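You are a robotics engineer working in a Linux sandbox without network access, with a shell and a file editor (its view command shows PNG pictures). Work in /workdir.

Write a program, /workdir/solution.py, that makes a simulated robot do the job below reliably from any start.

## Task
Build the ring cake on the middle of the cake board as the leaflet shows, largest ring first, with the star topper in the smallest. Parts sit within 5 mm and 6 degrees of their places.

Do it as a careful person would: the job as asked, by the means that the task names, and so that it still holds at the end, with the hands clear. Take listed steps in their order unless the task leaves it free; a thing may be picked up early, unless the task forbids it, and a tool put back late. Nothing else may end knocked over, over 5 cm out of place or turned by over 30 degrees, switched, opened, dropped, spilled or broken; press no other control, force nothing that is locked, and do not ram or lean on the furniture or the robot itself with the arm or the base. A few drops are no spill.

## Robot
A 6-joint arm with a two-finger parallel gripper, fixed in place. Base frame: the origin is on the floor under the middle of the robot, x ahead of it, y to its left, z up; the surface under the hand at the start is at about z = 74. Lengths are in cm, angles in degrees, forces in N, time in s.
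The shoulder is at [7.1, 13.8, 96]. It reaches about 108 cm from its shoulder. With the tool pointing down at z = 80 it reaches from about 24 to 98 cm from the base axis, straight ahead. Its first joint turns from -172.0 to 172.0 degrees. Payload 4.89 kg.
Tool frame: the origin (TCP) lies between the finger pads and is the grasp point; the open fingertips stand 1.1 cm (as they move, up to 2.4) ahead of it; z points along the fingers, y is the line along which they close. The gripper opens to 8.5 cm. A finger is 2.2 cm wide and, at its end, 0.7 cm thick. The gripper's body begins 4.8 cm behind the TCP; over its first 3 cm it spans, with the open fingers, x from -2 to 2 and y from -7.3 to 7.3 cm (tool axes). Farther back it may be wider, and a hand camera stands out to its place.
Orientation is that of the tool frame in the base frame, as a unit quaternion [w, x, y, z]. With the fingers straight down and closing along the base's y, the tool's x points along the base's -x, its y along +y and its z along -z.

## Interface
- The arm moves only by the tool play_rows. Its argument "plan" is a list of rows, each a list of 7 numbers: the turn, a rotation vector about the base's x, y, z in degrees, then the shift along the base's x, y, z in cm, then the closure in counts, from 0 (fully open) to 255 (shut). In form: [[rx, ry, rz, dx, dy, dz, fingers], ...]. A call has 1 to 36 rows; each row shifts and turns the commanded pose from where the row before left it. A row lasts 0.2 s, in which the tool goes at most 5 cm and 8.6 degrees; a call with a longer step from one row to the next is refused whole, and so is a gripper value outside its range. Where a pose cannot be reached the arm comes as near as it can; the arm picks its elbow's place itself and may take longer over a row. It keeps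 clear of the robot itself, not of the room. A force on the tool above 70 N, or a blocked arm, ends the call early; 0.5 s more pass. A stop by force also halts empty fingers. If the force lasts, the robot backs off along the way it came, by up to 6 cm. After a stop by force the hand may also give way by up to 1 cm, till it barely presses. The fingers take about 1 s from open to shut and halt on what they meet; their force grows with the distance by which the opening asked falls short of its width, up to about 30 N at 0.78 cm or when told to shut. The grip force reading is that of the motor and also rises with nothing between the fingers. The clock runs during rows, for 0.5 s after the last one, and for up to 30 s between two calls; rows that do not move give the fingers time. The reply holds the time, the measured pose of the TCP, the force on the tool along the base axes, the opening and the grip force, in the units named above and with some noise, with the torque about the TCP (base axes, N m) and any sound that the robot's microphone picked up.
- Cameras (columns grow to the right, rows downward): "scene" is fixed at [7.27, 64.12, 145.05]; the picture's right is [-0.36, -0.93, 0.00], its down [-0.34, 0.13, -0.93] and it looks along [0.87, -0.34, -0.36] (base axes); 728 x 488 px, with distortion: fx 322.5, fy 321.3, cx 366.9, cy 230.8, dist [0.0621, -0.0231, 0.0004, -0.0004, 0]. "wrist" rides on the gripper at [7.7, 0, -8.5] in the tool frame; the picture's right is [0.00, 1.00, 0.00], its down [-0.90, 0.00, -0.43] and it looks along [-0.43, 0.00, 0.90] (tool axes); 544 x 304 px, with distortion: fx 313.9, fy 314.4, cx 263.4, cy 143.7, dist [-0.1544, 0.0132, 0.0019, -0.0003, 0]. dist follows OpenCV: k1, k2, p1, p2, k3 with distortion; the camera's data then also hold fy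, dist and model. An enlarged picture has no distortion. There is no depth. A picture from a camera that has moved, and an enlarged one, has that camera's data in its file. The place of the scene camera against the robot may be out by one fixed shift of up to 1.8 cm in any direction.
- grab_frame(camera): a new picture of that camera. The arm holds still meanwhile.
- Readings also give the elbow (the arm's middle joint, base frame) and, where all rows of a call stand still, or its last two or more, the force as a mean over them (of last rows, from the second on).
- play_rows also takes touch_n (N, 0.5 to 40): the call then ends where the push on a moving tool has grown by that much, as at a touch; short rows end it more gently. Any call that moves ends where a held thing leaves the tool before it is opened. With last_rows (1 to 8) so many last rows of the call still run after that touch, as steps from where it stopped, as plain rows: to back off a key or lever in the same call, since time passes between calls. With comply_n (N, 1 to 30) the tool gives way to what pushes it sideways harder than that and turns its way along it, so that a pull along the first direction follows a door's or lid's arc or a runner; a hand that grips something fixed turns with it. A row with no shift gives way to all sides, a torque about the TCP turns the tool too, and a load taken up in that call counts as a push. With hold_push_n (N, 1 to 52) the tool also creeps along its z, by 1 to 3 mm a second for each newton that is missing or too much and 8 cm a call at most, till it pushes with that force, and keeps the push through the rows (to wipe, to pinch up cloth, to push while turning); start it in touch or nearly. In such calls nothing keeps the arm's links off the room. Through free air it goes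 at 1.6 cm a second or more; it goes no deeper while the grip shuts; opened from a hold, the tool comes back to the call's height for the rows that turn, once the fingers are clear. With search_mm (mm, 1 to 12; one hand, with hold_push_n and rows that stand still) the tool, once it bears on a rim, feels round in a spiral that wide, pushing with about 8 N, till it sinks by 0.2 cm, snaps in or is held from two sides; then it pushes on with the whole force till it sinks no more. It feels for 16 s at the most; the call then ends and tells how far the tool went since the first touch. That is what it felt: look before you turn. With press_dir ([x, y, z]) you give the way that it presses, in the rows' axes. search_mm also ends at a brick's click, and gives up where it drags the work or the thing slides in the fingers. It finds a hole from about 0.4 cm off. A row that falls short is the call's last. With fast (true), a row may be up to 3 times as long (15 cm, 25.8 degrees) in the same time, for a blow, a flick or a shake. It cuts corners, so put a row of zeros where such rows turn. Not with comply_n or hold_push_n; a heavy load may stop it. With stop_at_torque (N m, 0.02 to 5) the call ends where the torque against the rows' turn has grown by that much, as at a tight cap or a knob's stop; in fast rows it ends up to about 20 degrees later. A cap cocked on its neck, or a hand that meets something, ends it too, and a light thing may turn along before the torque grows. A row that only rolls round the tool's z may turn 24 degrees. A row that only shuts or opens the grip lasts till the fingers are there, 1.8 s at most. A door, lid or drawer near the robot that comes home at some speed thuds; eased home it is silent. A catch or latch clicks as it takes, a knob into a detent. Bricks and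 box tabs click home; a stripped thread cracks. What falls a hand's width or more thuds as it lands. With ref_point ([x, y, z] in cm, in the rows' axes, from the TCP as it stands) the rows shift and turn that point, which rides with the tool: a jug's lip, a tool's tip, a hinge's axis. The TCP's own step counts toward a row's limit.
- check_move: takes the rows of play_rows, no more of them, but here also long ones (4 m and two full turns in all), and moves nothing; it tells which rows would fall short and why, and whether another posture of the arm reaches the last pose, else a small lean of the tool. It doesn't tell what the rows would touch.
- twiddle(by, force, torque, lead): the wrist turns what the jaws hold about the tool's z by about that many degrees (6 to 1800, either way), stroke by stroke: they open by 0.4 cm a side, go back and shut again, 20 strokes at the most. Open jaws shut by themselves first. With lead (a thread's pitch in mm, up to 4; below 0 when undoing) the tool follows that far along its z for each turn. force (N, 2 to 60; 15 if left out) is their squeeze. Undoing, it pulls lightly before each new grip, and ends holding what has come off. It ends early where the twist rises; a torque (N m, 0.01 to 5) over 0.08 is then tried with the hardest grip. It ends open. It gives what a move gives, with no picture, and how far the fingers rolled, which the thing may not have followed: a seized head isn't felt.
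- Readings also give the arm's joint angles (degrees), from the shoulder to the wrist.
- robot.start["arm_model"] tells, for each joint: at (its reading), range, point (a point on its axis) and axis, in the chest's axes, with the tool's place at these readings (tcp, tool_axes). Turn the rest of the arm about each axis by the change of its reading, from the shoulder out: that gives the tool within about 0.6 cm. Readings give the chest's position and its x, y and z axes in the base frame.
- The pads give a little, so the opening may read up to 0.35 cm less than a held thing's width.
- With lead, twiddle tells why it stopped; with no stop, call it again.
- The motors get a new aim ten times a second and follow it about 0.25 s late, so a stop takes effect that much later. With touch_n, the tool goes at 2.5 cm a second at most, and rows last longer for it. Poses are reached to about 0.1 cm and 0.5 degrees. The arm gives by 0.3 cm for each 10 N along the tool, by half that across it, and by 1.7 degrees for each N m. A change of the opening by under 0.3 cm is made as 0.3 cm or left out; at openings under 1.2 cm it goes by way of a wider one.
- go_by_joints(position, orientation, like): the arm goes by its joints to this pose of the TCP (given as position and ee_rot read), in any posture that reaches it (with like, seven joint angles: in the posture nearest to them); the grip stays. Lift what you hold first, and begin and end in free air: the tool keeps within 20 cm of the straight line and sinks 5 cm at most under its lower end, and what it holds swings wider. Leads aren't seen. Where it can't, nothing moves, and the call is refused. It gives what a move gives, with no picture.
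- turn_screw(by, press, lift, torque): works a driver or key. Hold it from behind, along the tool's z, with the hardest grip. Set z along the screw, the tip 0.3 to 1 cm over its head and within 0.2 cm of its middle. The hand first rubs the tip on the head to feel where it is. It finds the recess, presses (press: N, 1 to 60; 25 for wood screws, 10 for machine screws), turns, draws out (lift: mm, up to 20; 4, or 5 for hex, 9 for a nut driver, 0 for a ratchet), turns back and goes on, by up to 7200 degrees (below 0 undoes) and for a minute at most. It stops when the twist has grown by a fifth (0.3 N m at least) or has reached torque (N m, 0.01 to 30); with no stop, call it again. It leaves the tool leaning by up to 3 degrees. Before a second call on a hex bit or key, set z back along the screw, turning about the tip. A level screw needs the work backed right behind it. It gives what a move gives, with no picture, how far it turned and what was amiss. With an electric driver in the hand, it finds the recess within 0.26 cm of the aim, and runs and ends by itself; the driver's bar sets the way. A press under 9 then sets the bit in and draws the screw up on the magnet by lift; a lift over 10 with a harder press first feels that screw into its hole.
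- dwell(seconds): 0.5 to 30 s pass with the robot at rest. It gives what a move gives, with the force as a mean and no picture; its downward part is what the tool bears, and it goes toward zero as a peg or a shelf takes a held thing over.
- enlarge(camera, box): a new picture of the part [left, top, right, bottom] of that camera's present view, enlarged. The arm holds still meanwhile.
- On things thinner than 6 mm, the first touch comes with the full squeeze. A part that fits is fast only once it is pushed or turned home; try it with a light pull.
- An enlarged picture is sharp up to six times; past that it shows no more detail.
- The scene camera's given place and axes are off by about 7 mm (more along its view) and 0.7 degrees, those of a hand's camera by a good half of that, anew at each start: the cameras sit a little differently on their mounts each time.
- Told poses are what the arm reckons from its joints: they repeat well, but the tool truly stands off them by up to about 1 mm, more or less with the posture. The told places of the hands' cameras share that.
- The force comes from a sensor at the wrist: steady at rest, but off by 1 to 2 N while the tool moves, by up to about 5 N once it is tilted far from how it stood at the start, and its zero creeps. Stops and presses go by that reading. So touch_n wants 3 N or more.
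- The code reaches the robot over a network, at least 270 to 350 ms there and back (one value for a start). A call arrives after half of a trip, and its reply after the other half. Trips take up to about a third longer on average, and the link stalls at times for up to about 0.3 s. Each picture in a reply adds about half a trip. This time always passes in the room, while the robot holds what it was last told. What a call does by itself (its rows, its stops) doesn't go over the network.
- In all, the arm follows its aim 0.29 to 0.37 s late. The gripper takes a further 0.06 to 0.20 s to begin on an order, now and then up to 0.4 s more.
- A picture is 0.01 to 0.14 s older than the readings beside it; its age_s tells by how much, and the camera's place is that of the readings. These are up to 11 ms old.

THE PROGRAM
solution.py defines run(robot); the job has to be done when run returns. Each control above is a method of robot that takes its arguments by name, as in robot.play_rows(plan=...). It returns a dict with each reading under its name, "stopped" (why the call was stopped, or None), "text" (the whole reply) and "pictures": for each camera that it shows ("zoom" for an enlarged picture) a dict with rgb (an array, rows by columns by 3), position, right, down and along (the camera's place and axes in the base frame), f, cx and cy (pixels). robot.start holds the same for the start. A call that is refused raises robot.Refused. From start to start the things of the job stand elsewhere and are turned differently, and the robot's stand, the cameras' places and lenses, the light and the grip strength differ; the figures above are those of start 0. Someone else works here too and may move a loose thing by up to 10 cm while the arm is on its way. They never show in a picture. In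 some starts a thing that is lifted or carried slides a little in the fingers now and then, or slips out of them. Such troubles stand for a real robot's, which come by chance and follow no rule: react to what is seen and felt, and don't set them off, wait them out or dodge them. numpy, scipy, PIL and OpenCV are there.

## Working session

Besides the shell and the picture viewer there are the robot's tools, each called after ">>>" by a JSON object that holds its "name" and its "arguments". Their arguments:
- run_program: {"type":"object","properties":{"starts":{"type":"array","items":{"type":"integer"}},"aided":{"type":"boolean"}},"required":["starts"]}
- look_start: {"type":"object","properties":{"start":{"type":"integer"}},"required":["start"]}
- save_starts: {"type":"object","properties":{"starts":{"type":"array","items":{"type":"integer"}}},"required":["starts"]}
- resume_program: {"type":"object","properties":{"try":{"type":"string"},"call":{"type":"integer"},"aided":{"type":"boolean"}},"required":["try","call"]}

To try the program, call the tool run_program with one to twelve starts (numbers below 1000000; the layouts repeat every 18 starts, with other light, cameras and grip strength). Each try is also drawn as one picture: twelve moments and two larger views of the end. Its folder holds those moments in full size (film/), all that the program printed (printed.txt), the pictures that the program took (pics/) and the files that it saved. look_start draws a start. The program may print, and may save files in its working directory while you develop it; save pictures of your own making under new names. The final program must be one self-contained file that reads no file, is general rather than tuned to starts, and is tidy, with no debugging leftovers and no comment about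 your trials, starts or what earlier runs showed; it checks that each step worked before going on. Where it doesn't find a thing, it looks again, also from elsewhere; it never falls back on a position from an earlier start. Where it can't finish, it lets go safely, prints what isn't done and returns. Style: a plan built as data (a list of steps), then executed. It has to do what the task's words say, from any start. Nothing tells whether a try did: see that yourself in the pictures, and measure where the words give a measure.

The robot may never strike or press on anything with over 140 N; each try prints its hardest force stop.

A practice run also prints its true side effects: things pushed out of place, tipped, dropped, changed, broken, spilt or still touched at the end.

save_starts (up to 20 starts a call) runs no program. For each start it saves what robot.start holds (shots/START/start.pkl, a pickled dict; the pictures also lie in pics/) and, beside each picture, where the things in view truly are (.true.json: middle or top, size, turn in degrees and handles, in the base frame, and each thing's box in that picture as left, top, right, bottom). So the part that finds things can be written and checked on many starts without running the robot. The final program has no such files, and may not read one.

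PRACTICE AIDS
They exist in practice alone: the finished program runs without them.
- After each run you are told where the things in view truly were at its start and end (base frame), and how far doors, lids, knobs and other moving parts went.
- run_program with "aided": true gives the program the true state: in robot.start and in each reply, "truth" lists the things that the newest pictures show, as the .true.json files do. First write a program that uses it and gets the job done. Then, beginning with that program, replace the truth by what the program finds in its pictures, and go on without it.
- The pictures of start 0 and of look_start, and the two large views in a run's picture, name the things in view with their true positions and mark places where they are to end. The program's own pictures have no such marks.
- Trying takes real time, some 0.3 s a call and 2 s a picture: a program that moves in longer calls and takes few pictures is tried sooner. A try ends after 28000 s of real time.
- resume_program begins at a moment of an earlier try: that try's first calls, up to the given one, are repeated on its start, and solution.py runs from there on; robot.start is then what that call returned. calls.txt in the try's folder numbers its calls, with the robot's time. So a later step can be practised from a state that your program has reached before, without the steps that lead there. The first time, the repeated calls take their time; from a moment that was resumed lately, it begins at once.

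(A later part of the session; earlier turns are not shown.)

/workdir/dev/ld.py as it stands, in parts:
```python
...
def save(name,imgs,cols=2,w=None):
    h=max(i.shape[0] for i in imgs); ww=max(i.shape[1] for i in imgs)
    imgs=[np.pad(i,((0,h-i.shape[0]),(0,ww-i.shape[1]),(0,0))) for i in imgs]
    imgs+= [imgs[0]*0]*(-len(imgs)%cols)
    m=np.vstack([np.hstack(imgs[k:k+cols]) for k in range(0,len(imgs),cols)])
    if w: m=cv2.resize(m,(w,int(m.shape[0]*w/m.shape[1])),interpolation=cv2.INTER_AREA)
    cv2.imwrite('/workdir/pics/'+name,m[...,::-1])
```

```bash
cd /workdir && for s in 121 122 123 124 125 126 127 128 129 130 131 132; do echo "== $s: $(wc -l < runs/041_start$s/calls.txt) calls, $(ls runs/041_start$s/pics/*.png | wc -l) pics; $(cat runs/041_start$s/printed.txt)"; done; cat runs/041_start122/pics/101_wrist.json; ls runs/041_start122/film
```

```text
== 121: 438 calls, 120 pics; The ring cake is built.
== 122: 432 calls, 124 pics; The ring cake is built.
== 123: 381 calls, 106 pics; The ring cake is built.
== 124: 470 calls, 142 pics; The ring cake is built.
== 125: 336 calls, 89 pics; The ring cake is built.
== 126: 332 calls, 89 pics; The ring cake is built.
== 127: 393 calls, 94 pics; The ring cake is built.
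== 128: 338 calls, 89 pics; The ring cake is built.
== 129: 332 calls, 89 pics; The ring cake is built.
== 130: 360 calls, 95 pics; The ring cake is built.
== 131: 391 calls, 111 pics; The ring cake is built.
== 132: 536 calls, 172 pics; The ring cake is built.
{"position": [65.84, 12.87, 87.75], "right": [-0.2543, 0.9671, -0.0028], "down": [0.8703, 0.23, 0.4356], "along": [0.4219, 0.1083, -0.9002], "f": 313.9, "cx": 263.4, "cy": 143.7, "fy": 314.4, "dist": [-0.1544, 0.0132, 0.0019, -0.0003, 0], "model": "radial", "age_s": 0.03}00_0s.png
01_35s.png
02_62s.png
03_103s.png
04_130s.png
05_188s.png
06_241s.png
07_341s.png
08_424s.png
09_585s.png
10_686s.png
11_801s.png
```

```bash
cd /workdir && ls runs/041_start122/pics/*.png | xargs -n1 basename | tr '\n' ' '; echo; grep -E "grab_frame|enlarge" runs/041_start122/calls.txt | awk '{printf "%s%s ", $1, ($4=="enlarge"?"z":"")}'; echo; grep -cE "grab_frame|enlarge" runs/041_start122/calls.txt; head -3 runs/041_start122/calls.txt
```

```text
000_scene.png 000_wrist.png 002_wrist.png 005_wrist.png 019_wrist.png 021_wrist.png 025_wrist.png 027_wrist.png 030_wrist.png 032_wrist.png 035_wrist.png 037_wrist.png 040_wrist.png 042_wrist.png 045_wrist.png 049_wrist.png 051_zoom.png 053_wrist.png 054_zoom.png 057_wrist.png 058_zoom.png 063_wrist.png 067_wrist.png 101_wrist.png 103_wrist.png 114_wrist.png 115_zoom.png 117_wrist.png 118_zoom.png 122_wrist.png 128_wrist.png 130_wrist.png 132_wrist.png 134_wrist.png 137_wrist.png 139_wrist.png 143_wrist.png 144_zoom.png 146_wrist.png 147_zoom.png 149_wrist.png 150_zoom.png 154_wrist.png 155_zoom.png 157_wrist.png 158_zoom.png 162_wrist.png 165_wrist.png 186_wrist.png 188_wrist.png 191_wrist.png 193_wrist.png 195_wrist.png 197_wrist.png 201_wrist.png 202_zoom.png 204_wrist.png 205_zoom.png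 207_wrist.png 208_zoom.png 212_wrist.png 213_zoom.png 215_wrist.png 216_zoom.png 219_wrist.png 223_wrist.png 251_wrist.png 253_wrist.png 264_wrist.png 265_zoom.png 267_wrist.png 268_zoom.png 271_wrist.png 274_wrist.png 291_wrist.png 294_wrist.png 304_wrist.png 305_zoom.png 307_wrist.png 308_zoom.png 312_wrist.png 315_wrist.png 328_wrist.png 330_wrist.png 338_wrist.png 339_zoom.png 341_wrist.png 342_zoom.png 346_wrist.png 349_wrist.png 364_wrist.png 366_wrist.png 375_wrist.png 376_zoom.png 378_wrist.png 379_zoom.png 383_wrist.png 386_wrist.png 403_wrist.png 405_wrist.png 413_wrist.png 414_zoom.png 416_wrist.png 417_zoom.png 421_wrist.png 424_wrist.png 437_wrist.png 439_wrist.png 448_wrist.png 449_zoom.png 451_wrist.png 452_zoom.png 455_wrist.png 458_wrist.png 465_wrist.png 466_zoom.png 468_wrist.png 469_wrist.png 470_zoom.png 477_wrist.png 478_zoom.png 480_wrist.png 481_zoom.png 483_wrist.png 
2 4 14 16 18 20 22 24 26 28 30 32 34 37 38z 40 41z 43 44z 47 50 78 80 89 90z 92 93z 96 101 103 105 107 109 111 114 115z 117 118z 120 121z 124 125z 127 128z 131 134 153 155 157 159 161 163 166 167z 169 170z 172 173z 176 177z 179 180z 183 186 212 214 224 225z 227 228z 231 234 250 252 262 263z 265 266z 269 272 284 286 294 295z 297 298z 301 304 318 320 329 330z 332 333z 336 339 355 357 365 366z 368 369z 372 375 388 390 398 399z 401 402z 405 408 414 415z 417 418 419z 426 427z 429 430z 432 
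122
1 2.7 s play_rows
2 3.0 s grab_frame
3 5.8 s play_rows
```

```bash
cd /workdir && mkdir -p pics && cat > dev/classify041.py <<'E'
import glob, os, re, json
from PIL import Image, ImageDraw
ev={121:[329],122:[99,151],123:[287],124:[87,250,343],131:[172],132:[84,138,226,406]}
rows=[]
for s,calls in ev.items():
    d=f'runs/041_start{s}'
    C=[l.split() for l in open(d+'/calls.txt')]
    shots=[int(c[0]) for c in C if c[3] in('grab_frame','enlarge')]
    P=[p for p in sorted(glob.glob(d+'/pics/*.png')) if not os.path.basename(p).startswith('000')]
    assert len(P)==len(shots),(s,len(P),len(shots))
    m=dict(zip(shots,P))
    for c in calls:
        seq=''.join({'play_rows':'.','grab_frame':'G','enlarge':'z'}.get(x[3],'?') for x in C[max(0,c-55):c+2])
        print(s,c,seq)
        before=[k for k in shots if k<=c and 'wrist' in m[k]][-3:]
        after=[k for k in shots if k>c and 'wrist' in m[k]][:1]
        rows.append((s,c,[(k,m[k]) for k in before+after]))
for n in range(3):
    W,H=480,268
    im=Image.new('RGB',(W*4,H*4))
    for r,(s,c,ps) in enumerate(rows[n*4:n*4+4]):
        for i,(k,p) in enumerate(ps):
            t=Image.open(p).convert('RGB').resize((W,H))
            ImageDraw.Draw(t).text((4,4),f'{s} event {c} call {k}',fill=(255,0,0))
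            im.paste(t,(i*W,r*H))
    im.save(f'pics/events041_{n}.png')
E
python3 dev/classify041.py
```

```text
121 329 ..G..G........G.G........Gz.Gz..........................G
122 99 ..G..G...........................G.G........Gz.Gz..G....G
122 151 ....G.G.G.G.G.G..Gz.Gz.Gz..Gz.Gz..G..G..................G
123 287 ........Gz.Gz..G..G...............G.G.......Gz.Gz..G....G
124 87 .G..Gz.Gz.Gz..G..G.................G.G......Gz.Gz..G....G
124 250 ............G.G........Gz.Gz..G..G......................G
124 343 ............G.G.......Gz.Gz..G..G.......................G
131 172 ......Gz.Gz..G..G...............G.G.........Gz.Gz..G....G
132 84 G.G.G..Gz.Gz.Gz..G..G.............G.G.......Gz.Gz..G....G
132 138 ..G.G.G.G.G.G..Gz.Gz.Gz..Gz.Gz..G..G...........G........G
132 226 .G.............G.G.......Gz.Gz..G..G...........G........G
132 406 ..G.........G.G.......Gz.Gz..G..G.......................G
```

View /workdir/pics/events041_0.png

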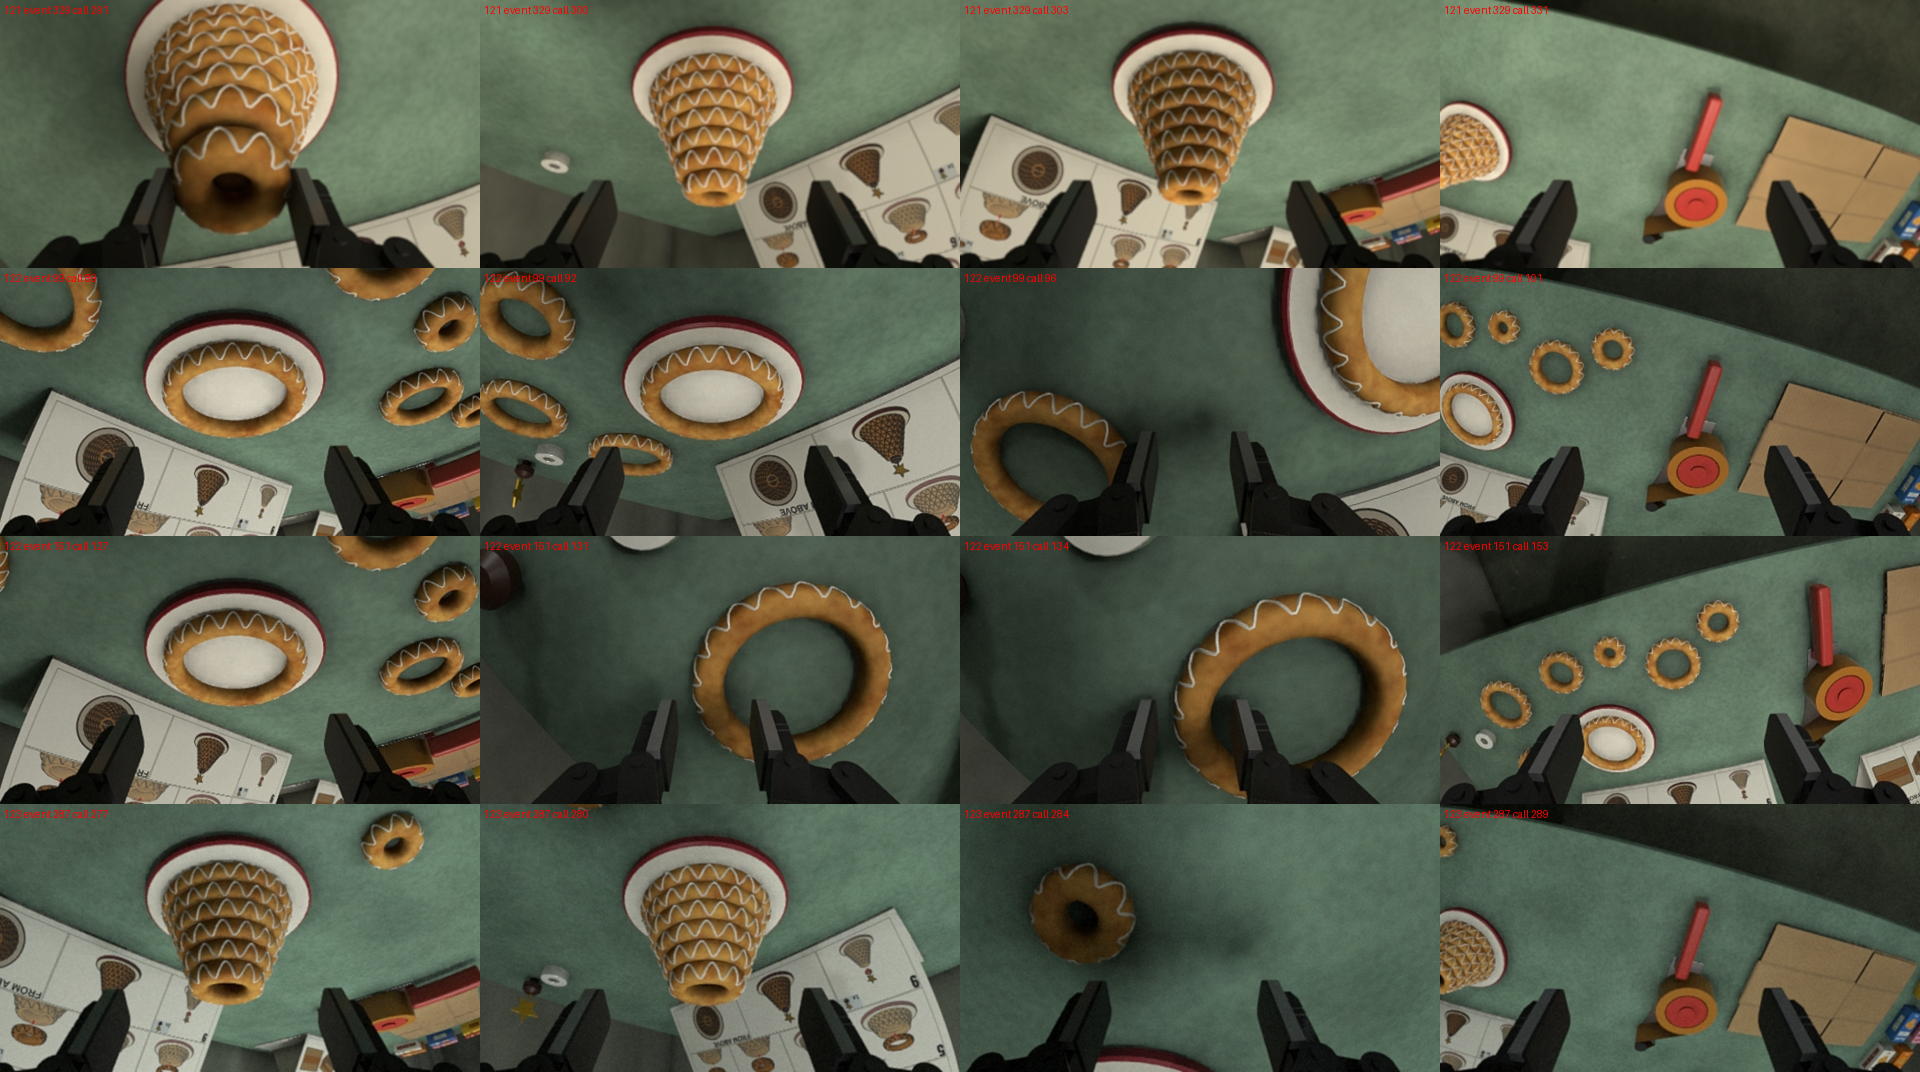

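View /workdir/pics/events041_1.png

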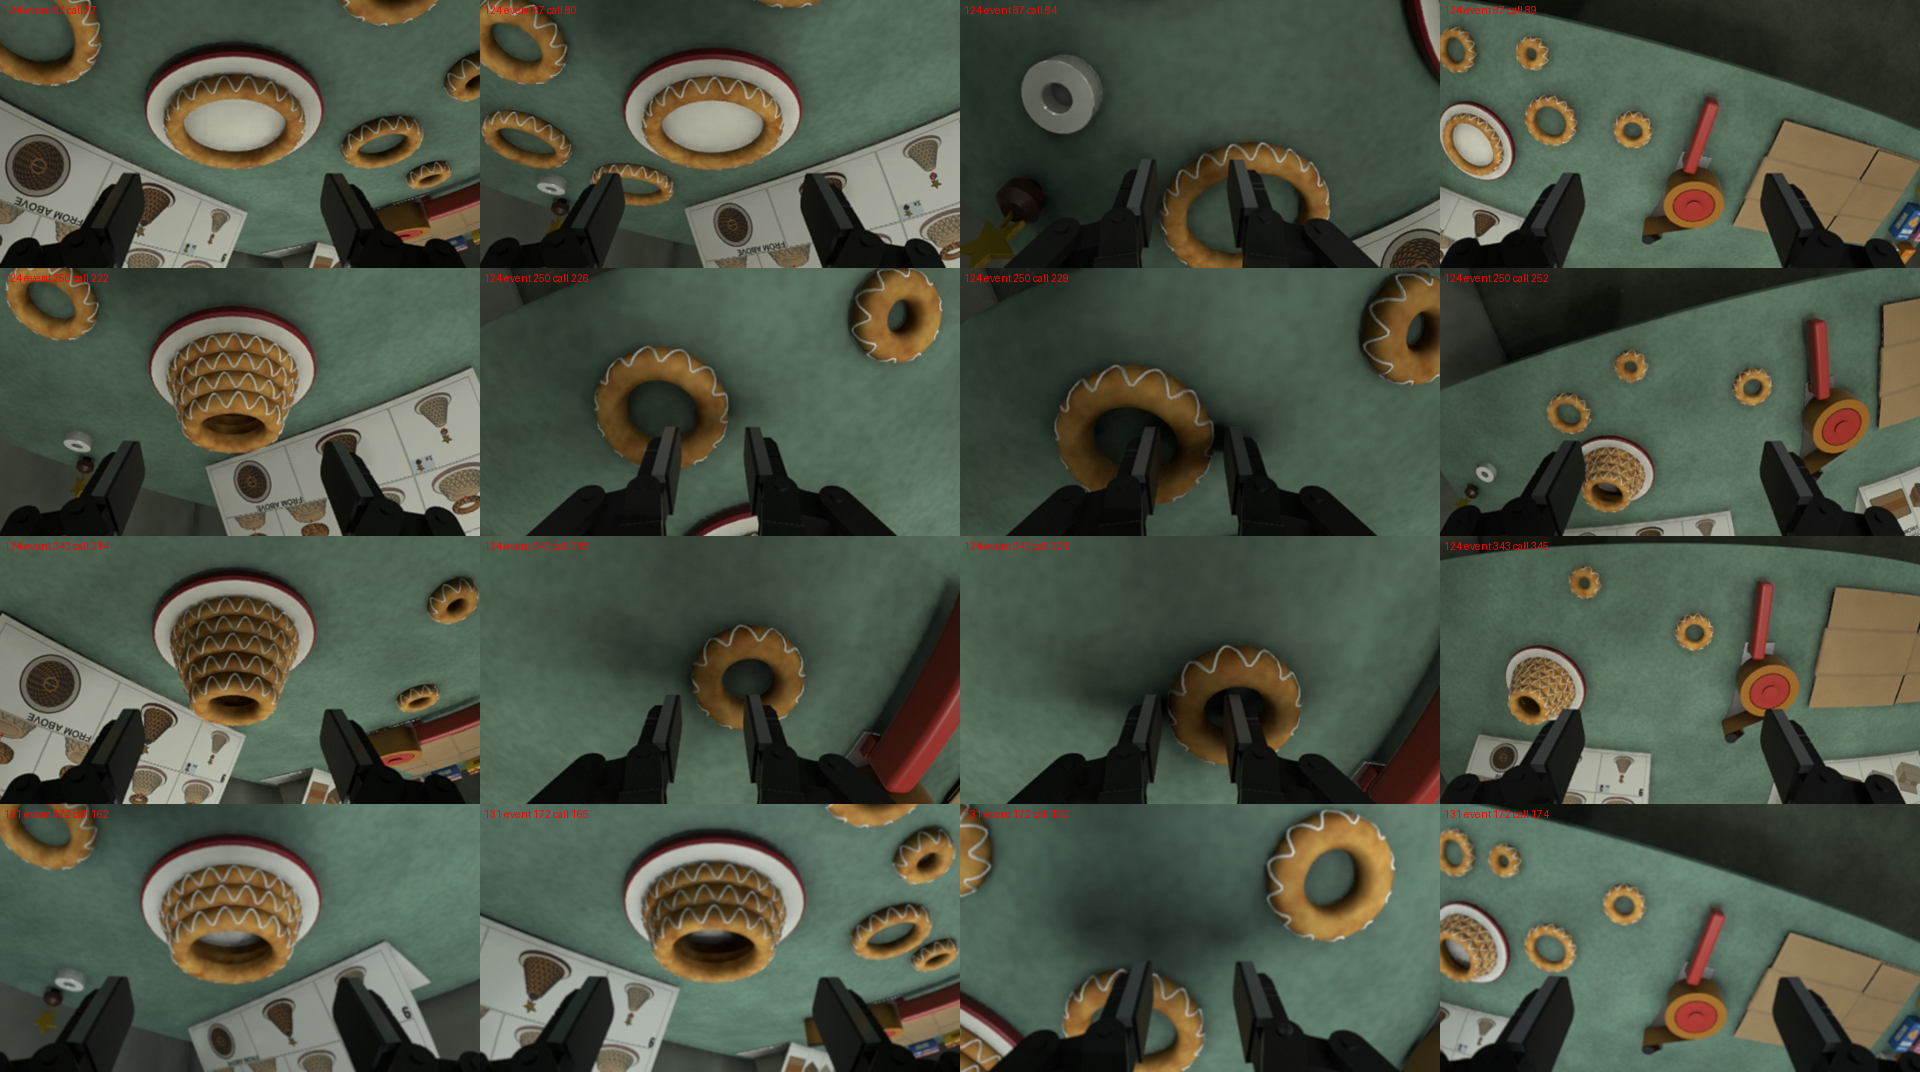

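View /workdir/pics/events041_2.png

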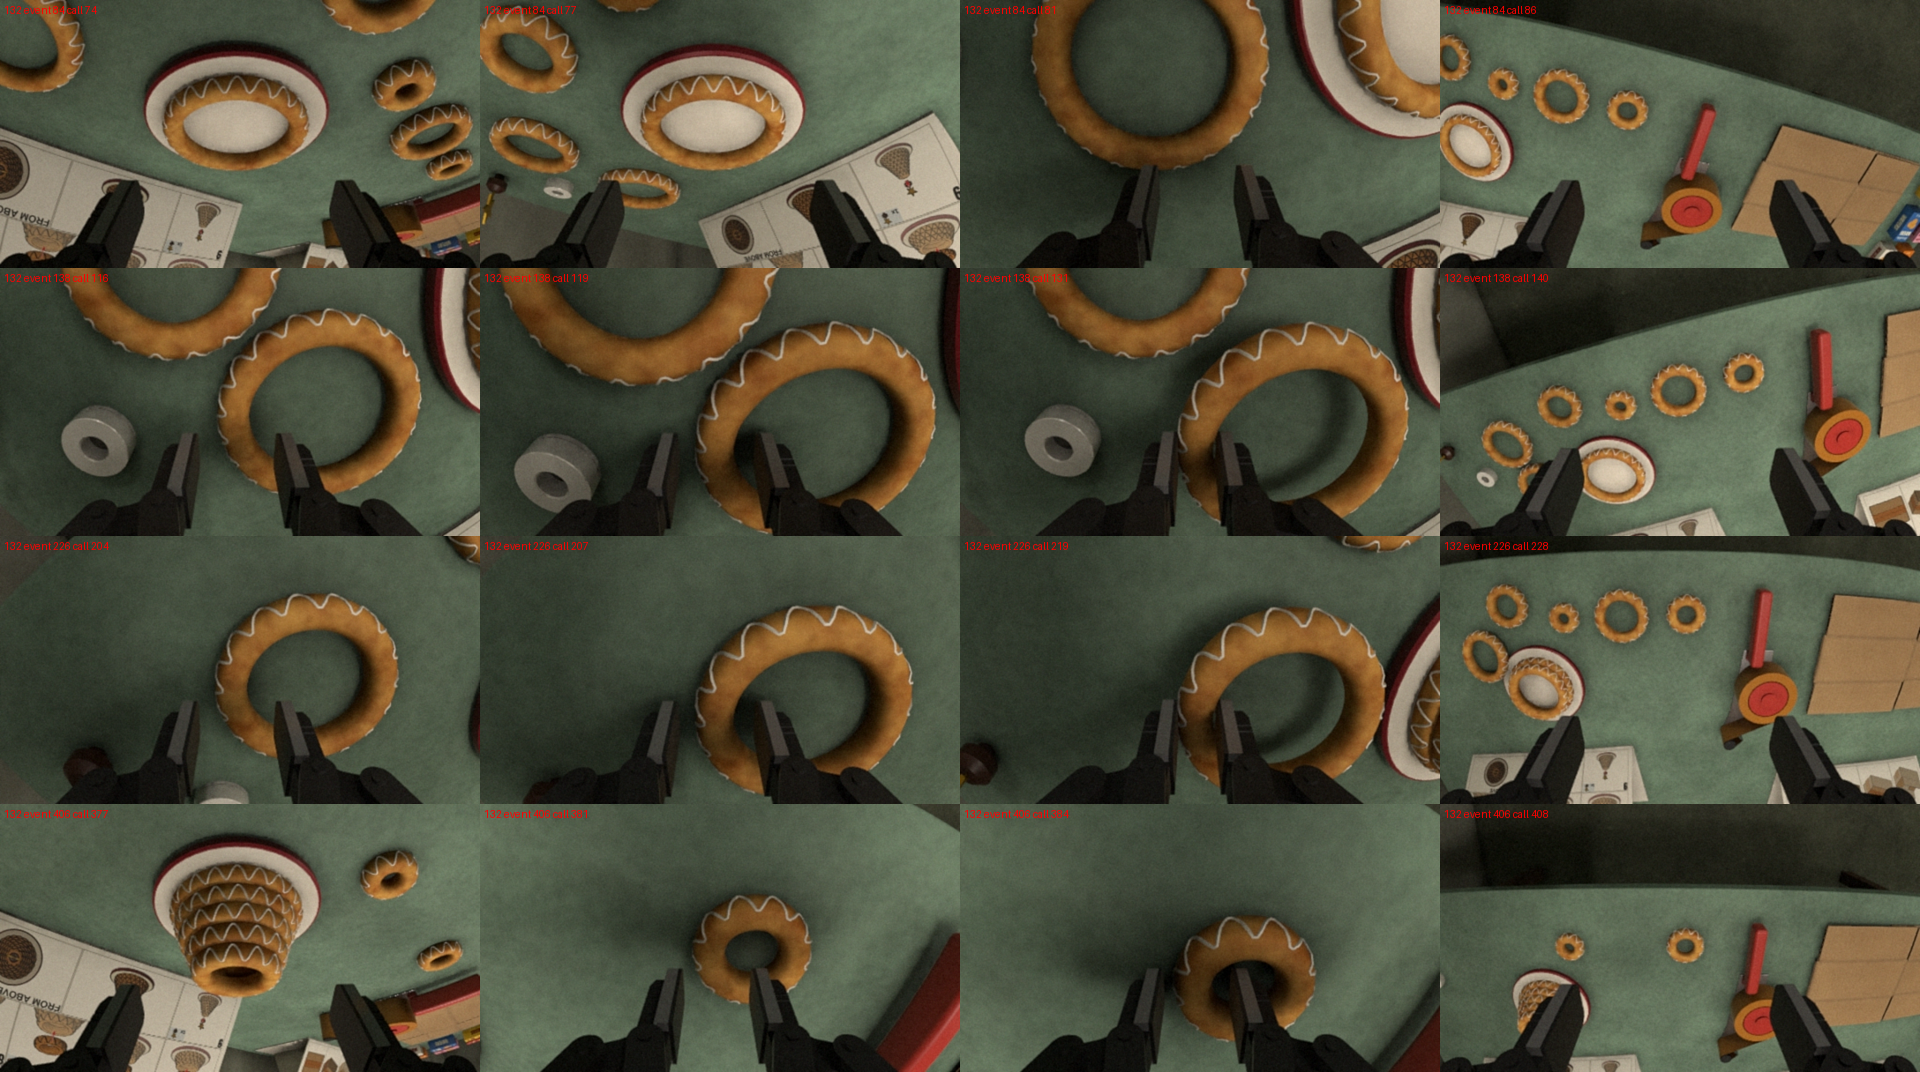

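```bash
cd /workdir && python3 - <<'E'
import glob, os, json
from PIL import Image, ImageDraw
def load(s):
    d=f'runs/041_start{s}'
    C=[l.split() for l in open(d+'/calls.txt')]
    shots=[int(c[0]) for c in C if c[3] in('grab_frame','enlarge')]
    P=[p for p in sorted(glob.glob(d+'/pics/*.png')) if not os.path.basename(p).startswith('000')]
    return C,dict(zip(shots,P))
for s,a,b in[(121,303,332),(132,119,141),(132,207,229),(122,134,154),(124,229,253),(124,321,346),(132,384,409)]:
    C,m=load(s)
    print(s,' '.join(f"{c[0]}{'G' if c[3]!='play_rows' else ''}:{float(c[1])-float(C[int(c[0])-2][1]):.1f}" for c in C[a-1:b]))
    for k in m:
        if a<=k<=b: print('   ',k,os.path.basename(m[k]),json.load(open(m[k][:-4]+'.json'))['position'])
C,m=load(121)
ks=[k for k in m if k>=303 and 'wrist' in m[k]]
print(ks)
early=[k for k in m if 20<k<45 and 'wrist' in m[k]]
sel=early[:8]+ks[1:17]
W,H=480,268
im=Image.new('RGB',(W*4,H*6))
for i,k in enumerate(sel):
    t=Image.open(m[k]).convert('RGB').resize((W,H)); ImageDraw.Draw(t).text((4,4),f'121 call {k}',fill=(255,0,0)); im.paste(t,(i%4*W,i//4*H))
im.save('pics/event121.png')
E
sed -n 699,797p solution.py; sed -n 1062,1090p solution.py
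```

```text
121 303G:0.4 304G:0.4 305:2.2 306:4.1 307:1.2 308:4.0 309:1.4 310:1.7 311:1.8 312:1.8 313:1.7 314:1.8 315:1.8 316:1.7 317:1.8 318:1.8 319:1.8 320:1.7 321:1.8 322:1.3 323:0.9 324:1.1 325:1.1 326:1.4 327:1.5 328:3.1 329:1.6 330:3.7 331G:0.3 332:2.7
    303 347_wrist.png [56.04, -28.01, 94.64]
    304 348_zoom.png [56.04, -28.01, 94.64]
    331 377_wrist.png [39.08, 18.43, 116.63]
132 119G:0.3 120:1.8 121:1.4 122:1.8 123:1.9 124:1.8 125:1.4 126:1.9 127:1.9 128:1.4 129:2.0 130:1.8 131G:0.4 132:2.7 133:1.1 134:1.2 135:1.4 136:1.6 137:3.6 138:2.0 139:3.8 140G:0.4 141:2.7
    119 149_wrist.png [70.51, -28.34, 85.23]
    131 162_wrist.png [70.54, -28.74, 88.02]
    140 172_wrist.png [46.77, 8.86, 116.52]
132 207G:0.3 208:1.6 209:1.9 210:1.8 211:1.9 212:1.8 213:1.8 214:1.9 215:1.8 216:1.4 217:2.0 218:2.1 219G:0.4 220:2.9 221:1.2 222:1.2 223:1.8 224:1.4 225:3.5 226:2.0 227:3.8 228G:0.4 229:2.6
    207 246_wrist.png [59.28, -30.45, 85.23]
    219 258_wrist.png [62.42, -25.35, 87.84]
    228 268_wrist.png [52.58, 13.98, 120.59]
122 134G:0.3 135:1.6 136:1.3 137:1.7 138:1.7 139:1.7 140:1.7 141:1.7 142:1.2 143:1.3 144:1.9 145:2.1 146:1.1 147:1.1 148:1.5 149:1.3 150:4.0 151:2.1 152:4.2 153G:0.3 154:2.7
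    134 165_wrist.png [67.57, -33.56, 85.28]
    153 186_wrist.png [38.71, 13.65, 116.57]
124 229G:0.4 230:1.8 231:1.8 232:1.8 233:1.7 234:1.7 235:1.2 236:1.7 237:1.9 238:1.2 239:1.7 240:1.9 241:1.7 242:1.4 243:1.9 244:1.8 245:1.2 246:1.1 247:1.4 248:1.4 249:4.0 250:2.0 251:2.7 252G:0.4 253:2.6
    229 270_wrist.png [46.36, -11.12, 85.27]
    252 294_wrist.png [38.42, 8.82, 116.65]
124 321G:0.4 322:1.6 323:1.8 324:1.7 325:1.8 326:1.7 327:1.7 328:1.8 329:1.8 330:1.6 331:1.8 332:1.7 333:1.8 334:1.1 335:1.7 336:1.4 337:1.8 338:1.1 339:1.2 340:1.5 341:1.4 342:3.9 343:2.0 344:2.3 345G:0.4 346:2.8
    321 368_wrist.png [52.79, 13.38, 85.38]
    345 393_wrist.png [43.92, 13.66, 120.55]
132 384G:0.3 385:1.7 386:1.8 387:1.9 388:1.4 389:1.9 390:1.8 391:1.8 392:1.9 393:1.8 394:1.9 395:1.8 396:1.9 397:1.8 398:1.9 399:1.4 400:2.2 401:1.2 402:1.2 403:1.6 404:1.4 405:4.0 406:2.3 407:2.8 408G:0.3 409:2.8
    384 433_wrist.png [58.29, 11.92, 85.25]
    408 458_wrist.png [41.48, 13.94, 118.54]
[303, 331, 333, 335, 337, 339, 341, 344, 347, 350, 354, 357, 360, 363, 366, 370, 373, 395, 403, 406, 410, 413, 419, 422, 423, 432, 435, 438]
    def play(self, rows, **guard):
        """Plays the rows; tells whether a touch ended them."""
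        for first in range(0, len(rows), 36):
            plan = rows[first:first + 36]
            goal = self.pose.shifted(np.sum(plan, 0)[3:6])
            reply = self.robot.play_rows(plan=plan, **guard)
            self.read(reply)
            if guard and "as much as was asked" in (reply["stopped"] or ""):
                return True
            if reply["stopped"] or self.pose.distance(goal) > 1.5:
                raise Mishap(reply["stopped"] or "the arm fell short of its goal")
        return False

    def follow(self, path, pace=3.0, **guard):
        """Goes through the poses, resting a moment at sharp corners."""
        rows, last, way = [], self.pose, np.zeros(3)
        for goal in path:
            if last.distance(goal) > 0.02:
                before, way = way, unit(goal.at - last.at)
                rows += [self.row()] * int(before.any() and before @ way < 0.7)
            steps = self.between(last, goal, pace)
            for a, b in zip(steps, steps[1:]):
                turn = (b.turn * a.turn.inv()).as_rotvec(degrees=True)
                rows.append(self.row(turn.round(4), b.at - a.at))
            last = goal
        return self.play(rows, **guard)

    def shift(self, shift, pace=1.0):
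        self.follow([self.pose.shifted(shift)], pace)

    def feel(self, shift, pace=0.12):
        """Moves slowly until something is touched; tells whether it was."""
        return self.follow([self.pose.shifted(shift)], pace, touch_n=3.0)

    def set_opening(self, opening):
        self.asked = min(opening, FULL_OPENING)
        for _ in range(2):
            reply = self.robot.play_rows(plan=[self.row()])
            self.read(reply)
            if not reply["stopped"]:
                return

    def pinch(self, width, force):
        """Creeps up on a soft thing of at most that width, and squeezes only once it is touched.

        The fingers can't move by less than a stroke, so each fine step is made as a stroke out and a longer one in.
        """
        aim = width
        while True:
            self.set_opening(aim + 0.36)
            self.set_opening(aim)
            if self.squeeze > 1.1:
                break
            aim -= 0.025 if self.squeeze > 0.4 else 0.05
            if aim < width - 0.8:
                raise Mishap("the fingers found nothing to hold")
        for _ in range(3):
            if self.squeeze < force:
                self.set_opening(self.asked - 0.31)

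    def ease_off(self):
        """Lets a squeezed thing spring back gently."""
        for _ in range(3):
            if self.squeeze > 0.4 and self.asked > 0:
                self.set_opening(self.asked + 0.33)

    def clamp(self):
        for opening in (2.0, 1.3, 0.0):
            self.set_opening(opening)

    def holds(self):
        """Whether the fingers press on something; a faint reading is taken again."""
        for _ in range(2):
            if self.squeeze < 0.5:
                self.set_opening(self.asked)
        return self.squeeze >= 0.5 and self.opening > 0.2


# ---------------------------------------------------------------- the job

TIP_GAP = 0.38  # between the fingertips and what a part rests on
STEEP_LOOK = 35  # the hand's most lean at which one picture tells a place well
MOST_TAKES = 50

# Viewpoints: cm ahead of and left of the board's middle, cm above it, and the hand's turn.
MOUNT_VIEWS = ((-5, 0, 15, 0), (0, 0, 23, 80), (0, 0, 23, -80), (-18, -16, 30, 0), (-18, 16, 30, 0))
SURVEY_VIEWS = ((-22, 26, 31, 0), (-5, 26, 31, 0), (-5, 0, 31, 0), (-5, -26, 31, 0), (-22, -26, 31, 0), (-22, 0, 31, 0))
SURVEY_SHIFTS = ((0, 0, 0, 0), (-3, 7, 2, 15), (-3, -7, 2, -15), (3, 0, 6, 0), (-8, 0, 4, 0))
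SEARCH_BEARINGS = (0, -30, -60, -90, 30, 60, 90)

# How far a fit may stray from its guess: along x, y and z, and about them.
RESTING = (1, 1, 0.03, 0.3, 0.3, 60)
FREE = (1, 1, 0.7, 10, 10, 60)
# In the hand, a part may have slid, or else is still at the depth at which it was gripped.
RING_IN_HAND = (0.5, 0.5, 0.3, 4, 4, 1), RESTING
TOPPER_IN_HAND = (1, 0.1, 1, 0.7, 3, 0.7), (1, 0.1, 0.02, 0.7, 3, 0.7)

Grip = collections.namedtuple("Grip", "tool width opening force")

    def measure_held(self):
        """Looks how the part sits in the fingers, in which it may have slid; tells whether that is known.

        A topper held by its body shows too little of itself, and is taken to sit as it was gripped.
        """
        self.check_hold()
        part, in_hand = self.held
        if part == TOPPER and self.arm.opening > BODY_PROFILE[0][0]:
            return True
        guess = self.arm.pose * in_hand
        if part == TOPPER:
            view, (loose, steady) = self.look(guess.at - UP, 5.0), TOPPER_IN_HAND
            slides = [(side, 0, down) for down in (0, 1.2, 2.4) for side in (0, -1.2, 1.2)]
        else:
            view, (loose, steady), slides = self.look(), RING_IN_HAND, [(0, 0, 0)]
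        starts = [guess.shifted(self.arm.pose.turn.apply(slide)) for slide in slides]
        fits = [self.fit(part, [view], start, loose, 1.0) for start in starts]
        pose, _ = max(fits, key=lambda fit: fit[1] - 0.03 * fit[0].distance(guess))
        pose, seen = self.fit(part, [view], pose, loose, 0.5)
        if abs(pose.at[2] - guess.at[2]) < 0.35 and (guess.inv() * pose).tilt < 4.5:
            pose, seen = self.fit(part, [view], Pose((*pose.at[:2], guess.at[2]), guess.turn), steady, 0.5)
            if pose.distance(guess) < 0.25:
                pose = pose.shifted((guess.at - pose.at) / 2)
        if seen >= 0.45:
            self.held = part, self.arm.pose.inv() * pose
        return seen >= 0.45

    # ------------------------------------------------------------ moving about
```

View /workdir/runs/041_start132/film.png

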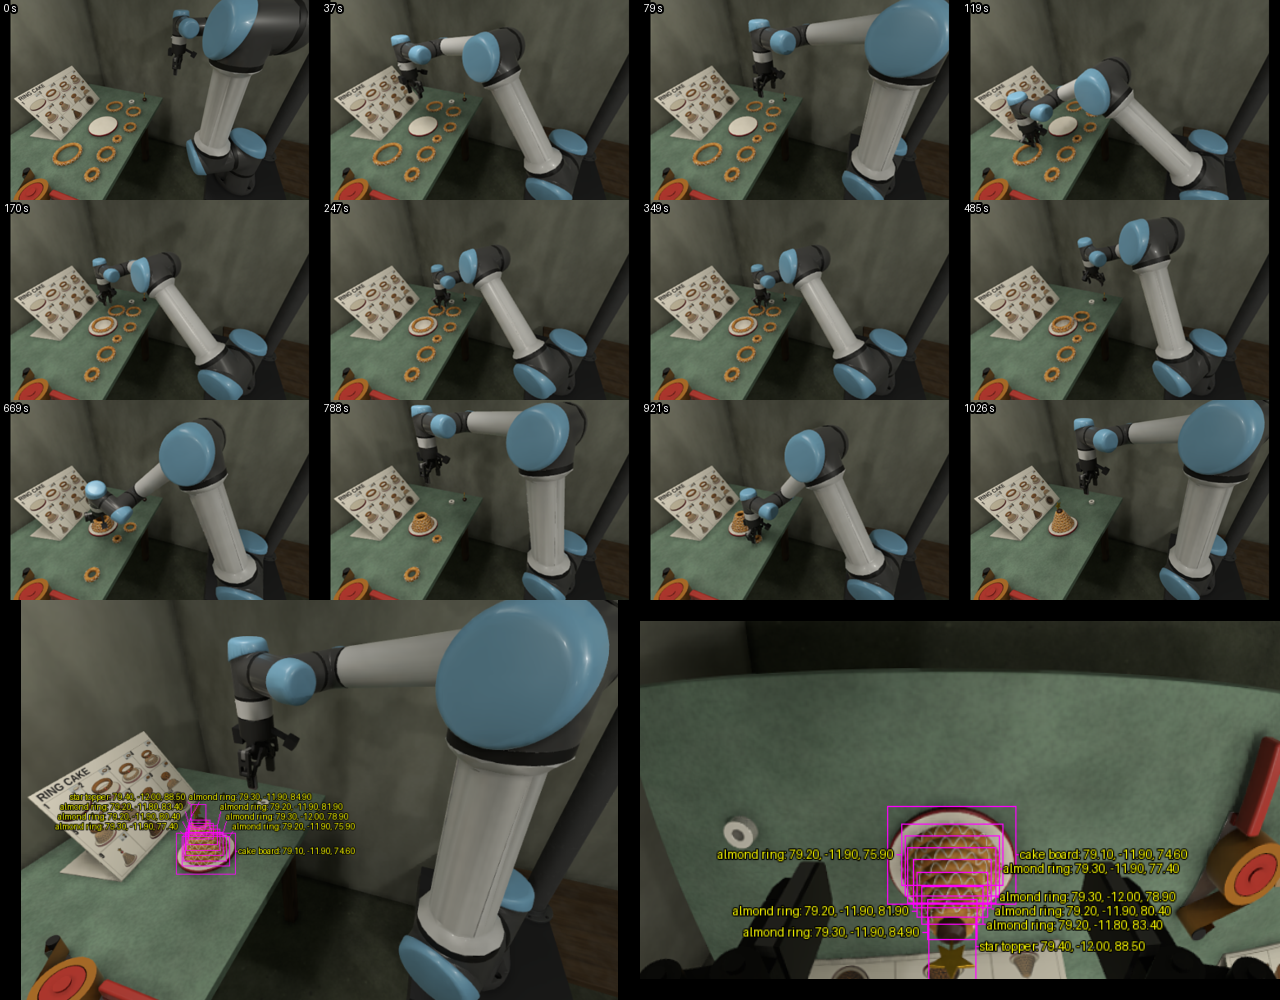

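View /workdir/pics/event121.png

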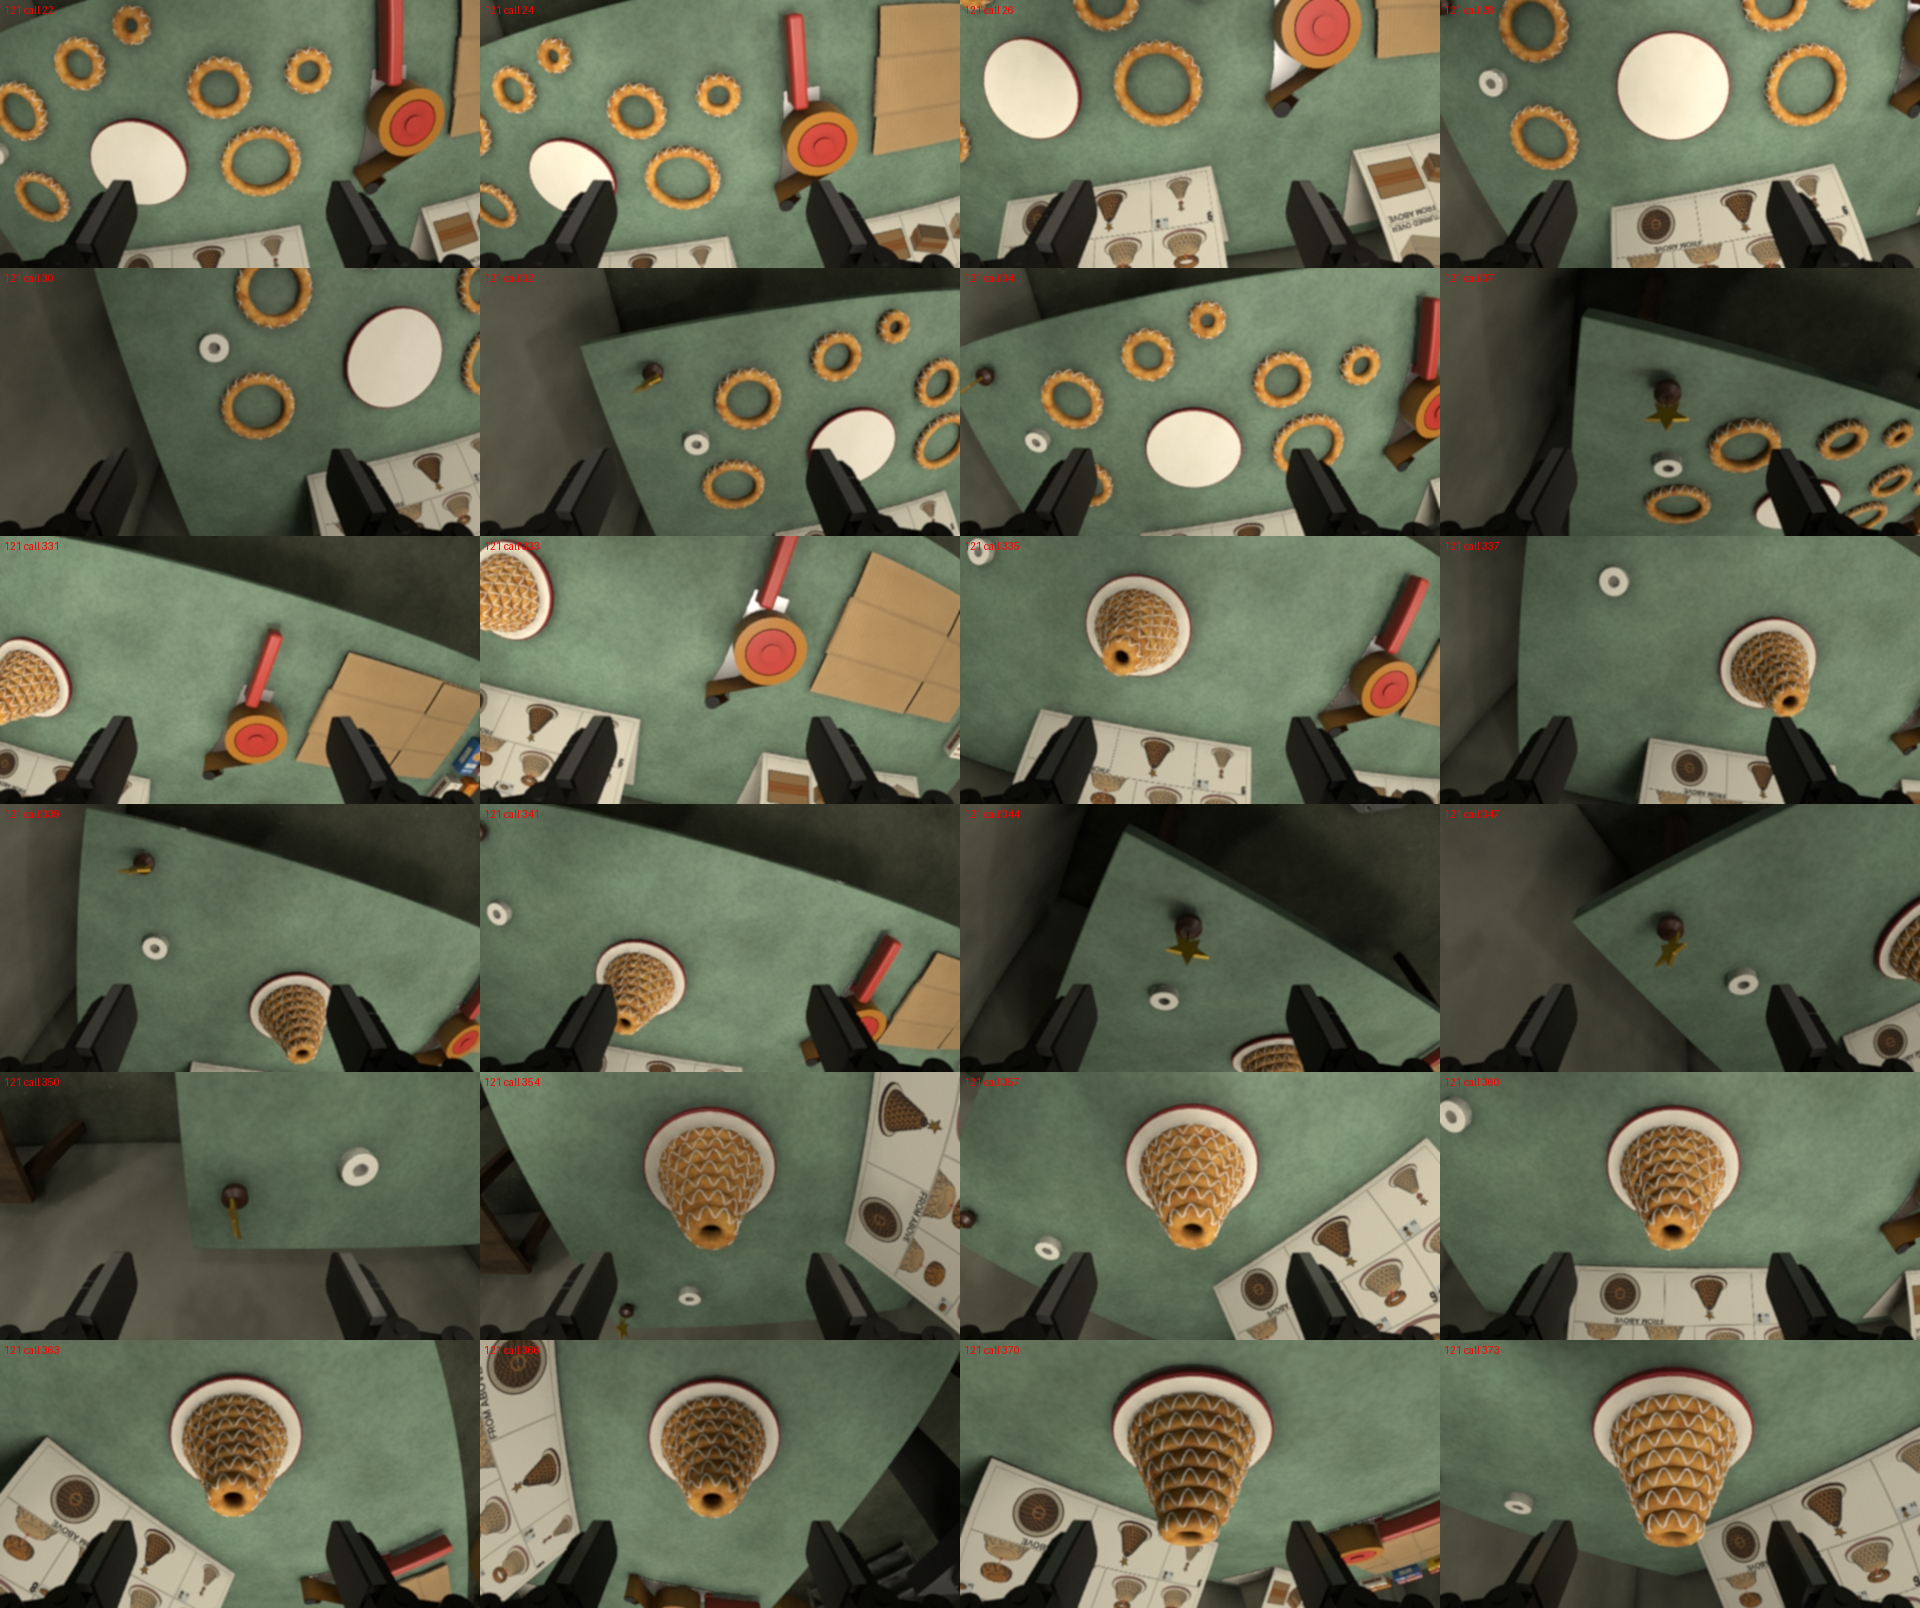

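```bash
cd /workdir && sed -n 799,835p solution.py; sed -n 892,915p solution.py; sed -n 1029,1061p solution.py
```

```text
def ring_grips(size, roughly):
    """Ways to hold a ring, with the tool's pose in the ring's frame: by its wall, or across it if it has no room for a finger.

    Where a rough hold will do, the hand may lean more, and so reaches farther.
    """
    radius, width, opening, force, most = RING_GRIPS[size]
    most += 20 * roughly
    for yaw, side, lean in itertools.product(range(0, 360, 15), {-radius, radius}, range(-most, most + 1, 10)):
        height = TIP_GAP - RING_HEIGHT / 2 + 1.1 * abs(np.sin(np.radians(lean)))
        tips = Pose(turn=about("z", yaw)) * Pose((0, side, height), DOWN * about("y", lean))
        yield Grip(tips.backed(fingertip_reach(width - 0.3)), width, opening, force)


def star_grips():
    """Ways to hold the topper from above, by the faces of its star."""
    for yaw, lean in itertools.product((0, 180), (0, -15, 15, -30, 30)):
        tips = Pose((STAR_MIDDLE - 1.1) * UP, about("z", yaw) * DOWN * about("y", lean))
        yield Grip(tips.backed(fingertip_reach(STAR_THICKNESS)), STAR_THICKNESS, 5.5, None)


def body_grips(leans):
    """Ways to hold the topper by its body, leaning that far from its axis."""
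    width = 2 * BODY_PROFILE[0][0]
    for yaw, lean in itertools.product(range(0, 360, 15), leans):
        height = BODY_PROFILE[0][1] + 0.24 + 1.1 * abs(np.sin(np.radians(lean)))
        tips = Pose(turn=about("z", yaw)) * Pose((-0.6 * np.sign(lean), 0, height), DOWN * about("y", lean))
        yield Grip(tips.backed(fingertip_reach(width)), width + 0.25, 6.0, 8)


def turned_round(middle):
    return [Pose(middle, about("z", yaw)) for yaw in range(0, 360, 15)]


def stand_off(part):
    """How far the hand keeps back from its grip on a part while it comes and goes."""
    return 5.0 if part == TOPPER else 3.0

    def on_cake(self, part):
        return part in self.things and flat_length(self.things[part].at - self.board) < 7.5 + SPANS[part]

    def in_stack(self, part):
        return part in self.things and self.things[part].tilt < 10 and np.linalg.norm(self.things[part].at - self.place(part)) < 1.2

    def seated(self, part):
        """Whether a part sits in its place; a ring has to sit closer to pass its first inspection."""
        if not self.in_stack(part) or part in self.doubted or self.things[part].tilt > 4:
            return False
        off = np.linalg.norm(self.things[part].at - self.place(part))
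        if part == TOPPER:
            return off < 0.38 and self.seatings[part] > 0 and abs(wrap(2 * (self.things[part].yaw - self.heading - 90))) < 24
        return off < (0.36 if part in self.patterns else min(0.18 + 0.04 * self.seatings[part], 0.3))

    def blocker(self, part):
        """The last of the later parts that lie on the cake or on this part; None if there is none."""
        def lies_on_it(other):
            apart = self.things[other].at - self.things[part].at
            return apart[2] > 0.3 and flat_length(apart) < SPANS[part] + SPANS[other] - 0.5

        return max((other for other in self.things if other > part and (self.on_cake(other) or part in self.things and lies_on_it(other))),
                   default=None)

    def inspect_cake(self):
        """Measures the board and the stack from two sides, from the top down.

        A ring under others is known by its icing alone; if that is not seen, it is in doubt until they are off it.
        """
        parts = sorted(filter(self.in_stack, self.things), reverse=True)
        if not parts:
            return
        height = self.place(parts[0])[2] + HALF_HEIGHTS[parts[0]] - self.board[2]
        front = wrap(self.heading - bearing(self.board - self.arm.shoulder))
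        views = self.views_round(self.board + 0.35 * height * UP, (front - 45, front + 45), 36, 25 + 0.2 * height, 10.5)
        if not self.locate_board(views):
            raise Mishap("the cake board is not to be seen")
        self.doubted.clear()
        for part in parts:
            pose = track_ring(views, part, self.things[part].at, self.patterns[part]) if part in self.patterns else None
            if pose:
                self.things[part] = pose
                continue
            covered, seen = self.blocker(part) is not None, 1.0
            if not covered:
                self.patterns.pop(part, None)
                self.things[part], seen = self.measure(part, views, [self.things[part]], 1.0)
            gone = part != TOPPER and ring_is_gone(views, part, self.things[part])
            if gone or seen < (0.35 if part == TOPPER else 0.14):
                self.miss(part)
            elif covered:
                self.doubted.add(part)
            elif part != TOPPER and self.seated(part):
                self.patterns[part], = icing_patterns(views, part, self.things[part].at[None])
        if not all(part in self.things for part in parts):
            raise Mishap("a part has left the stack")
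```

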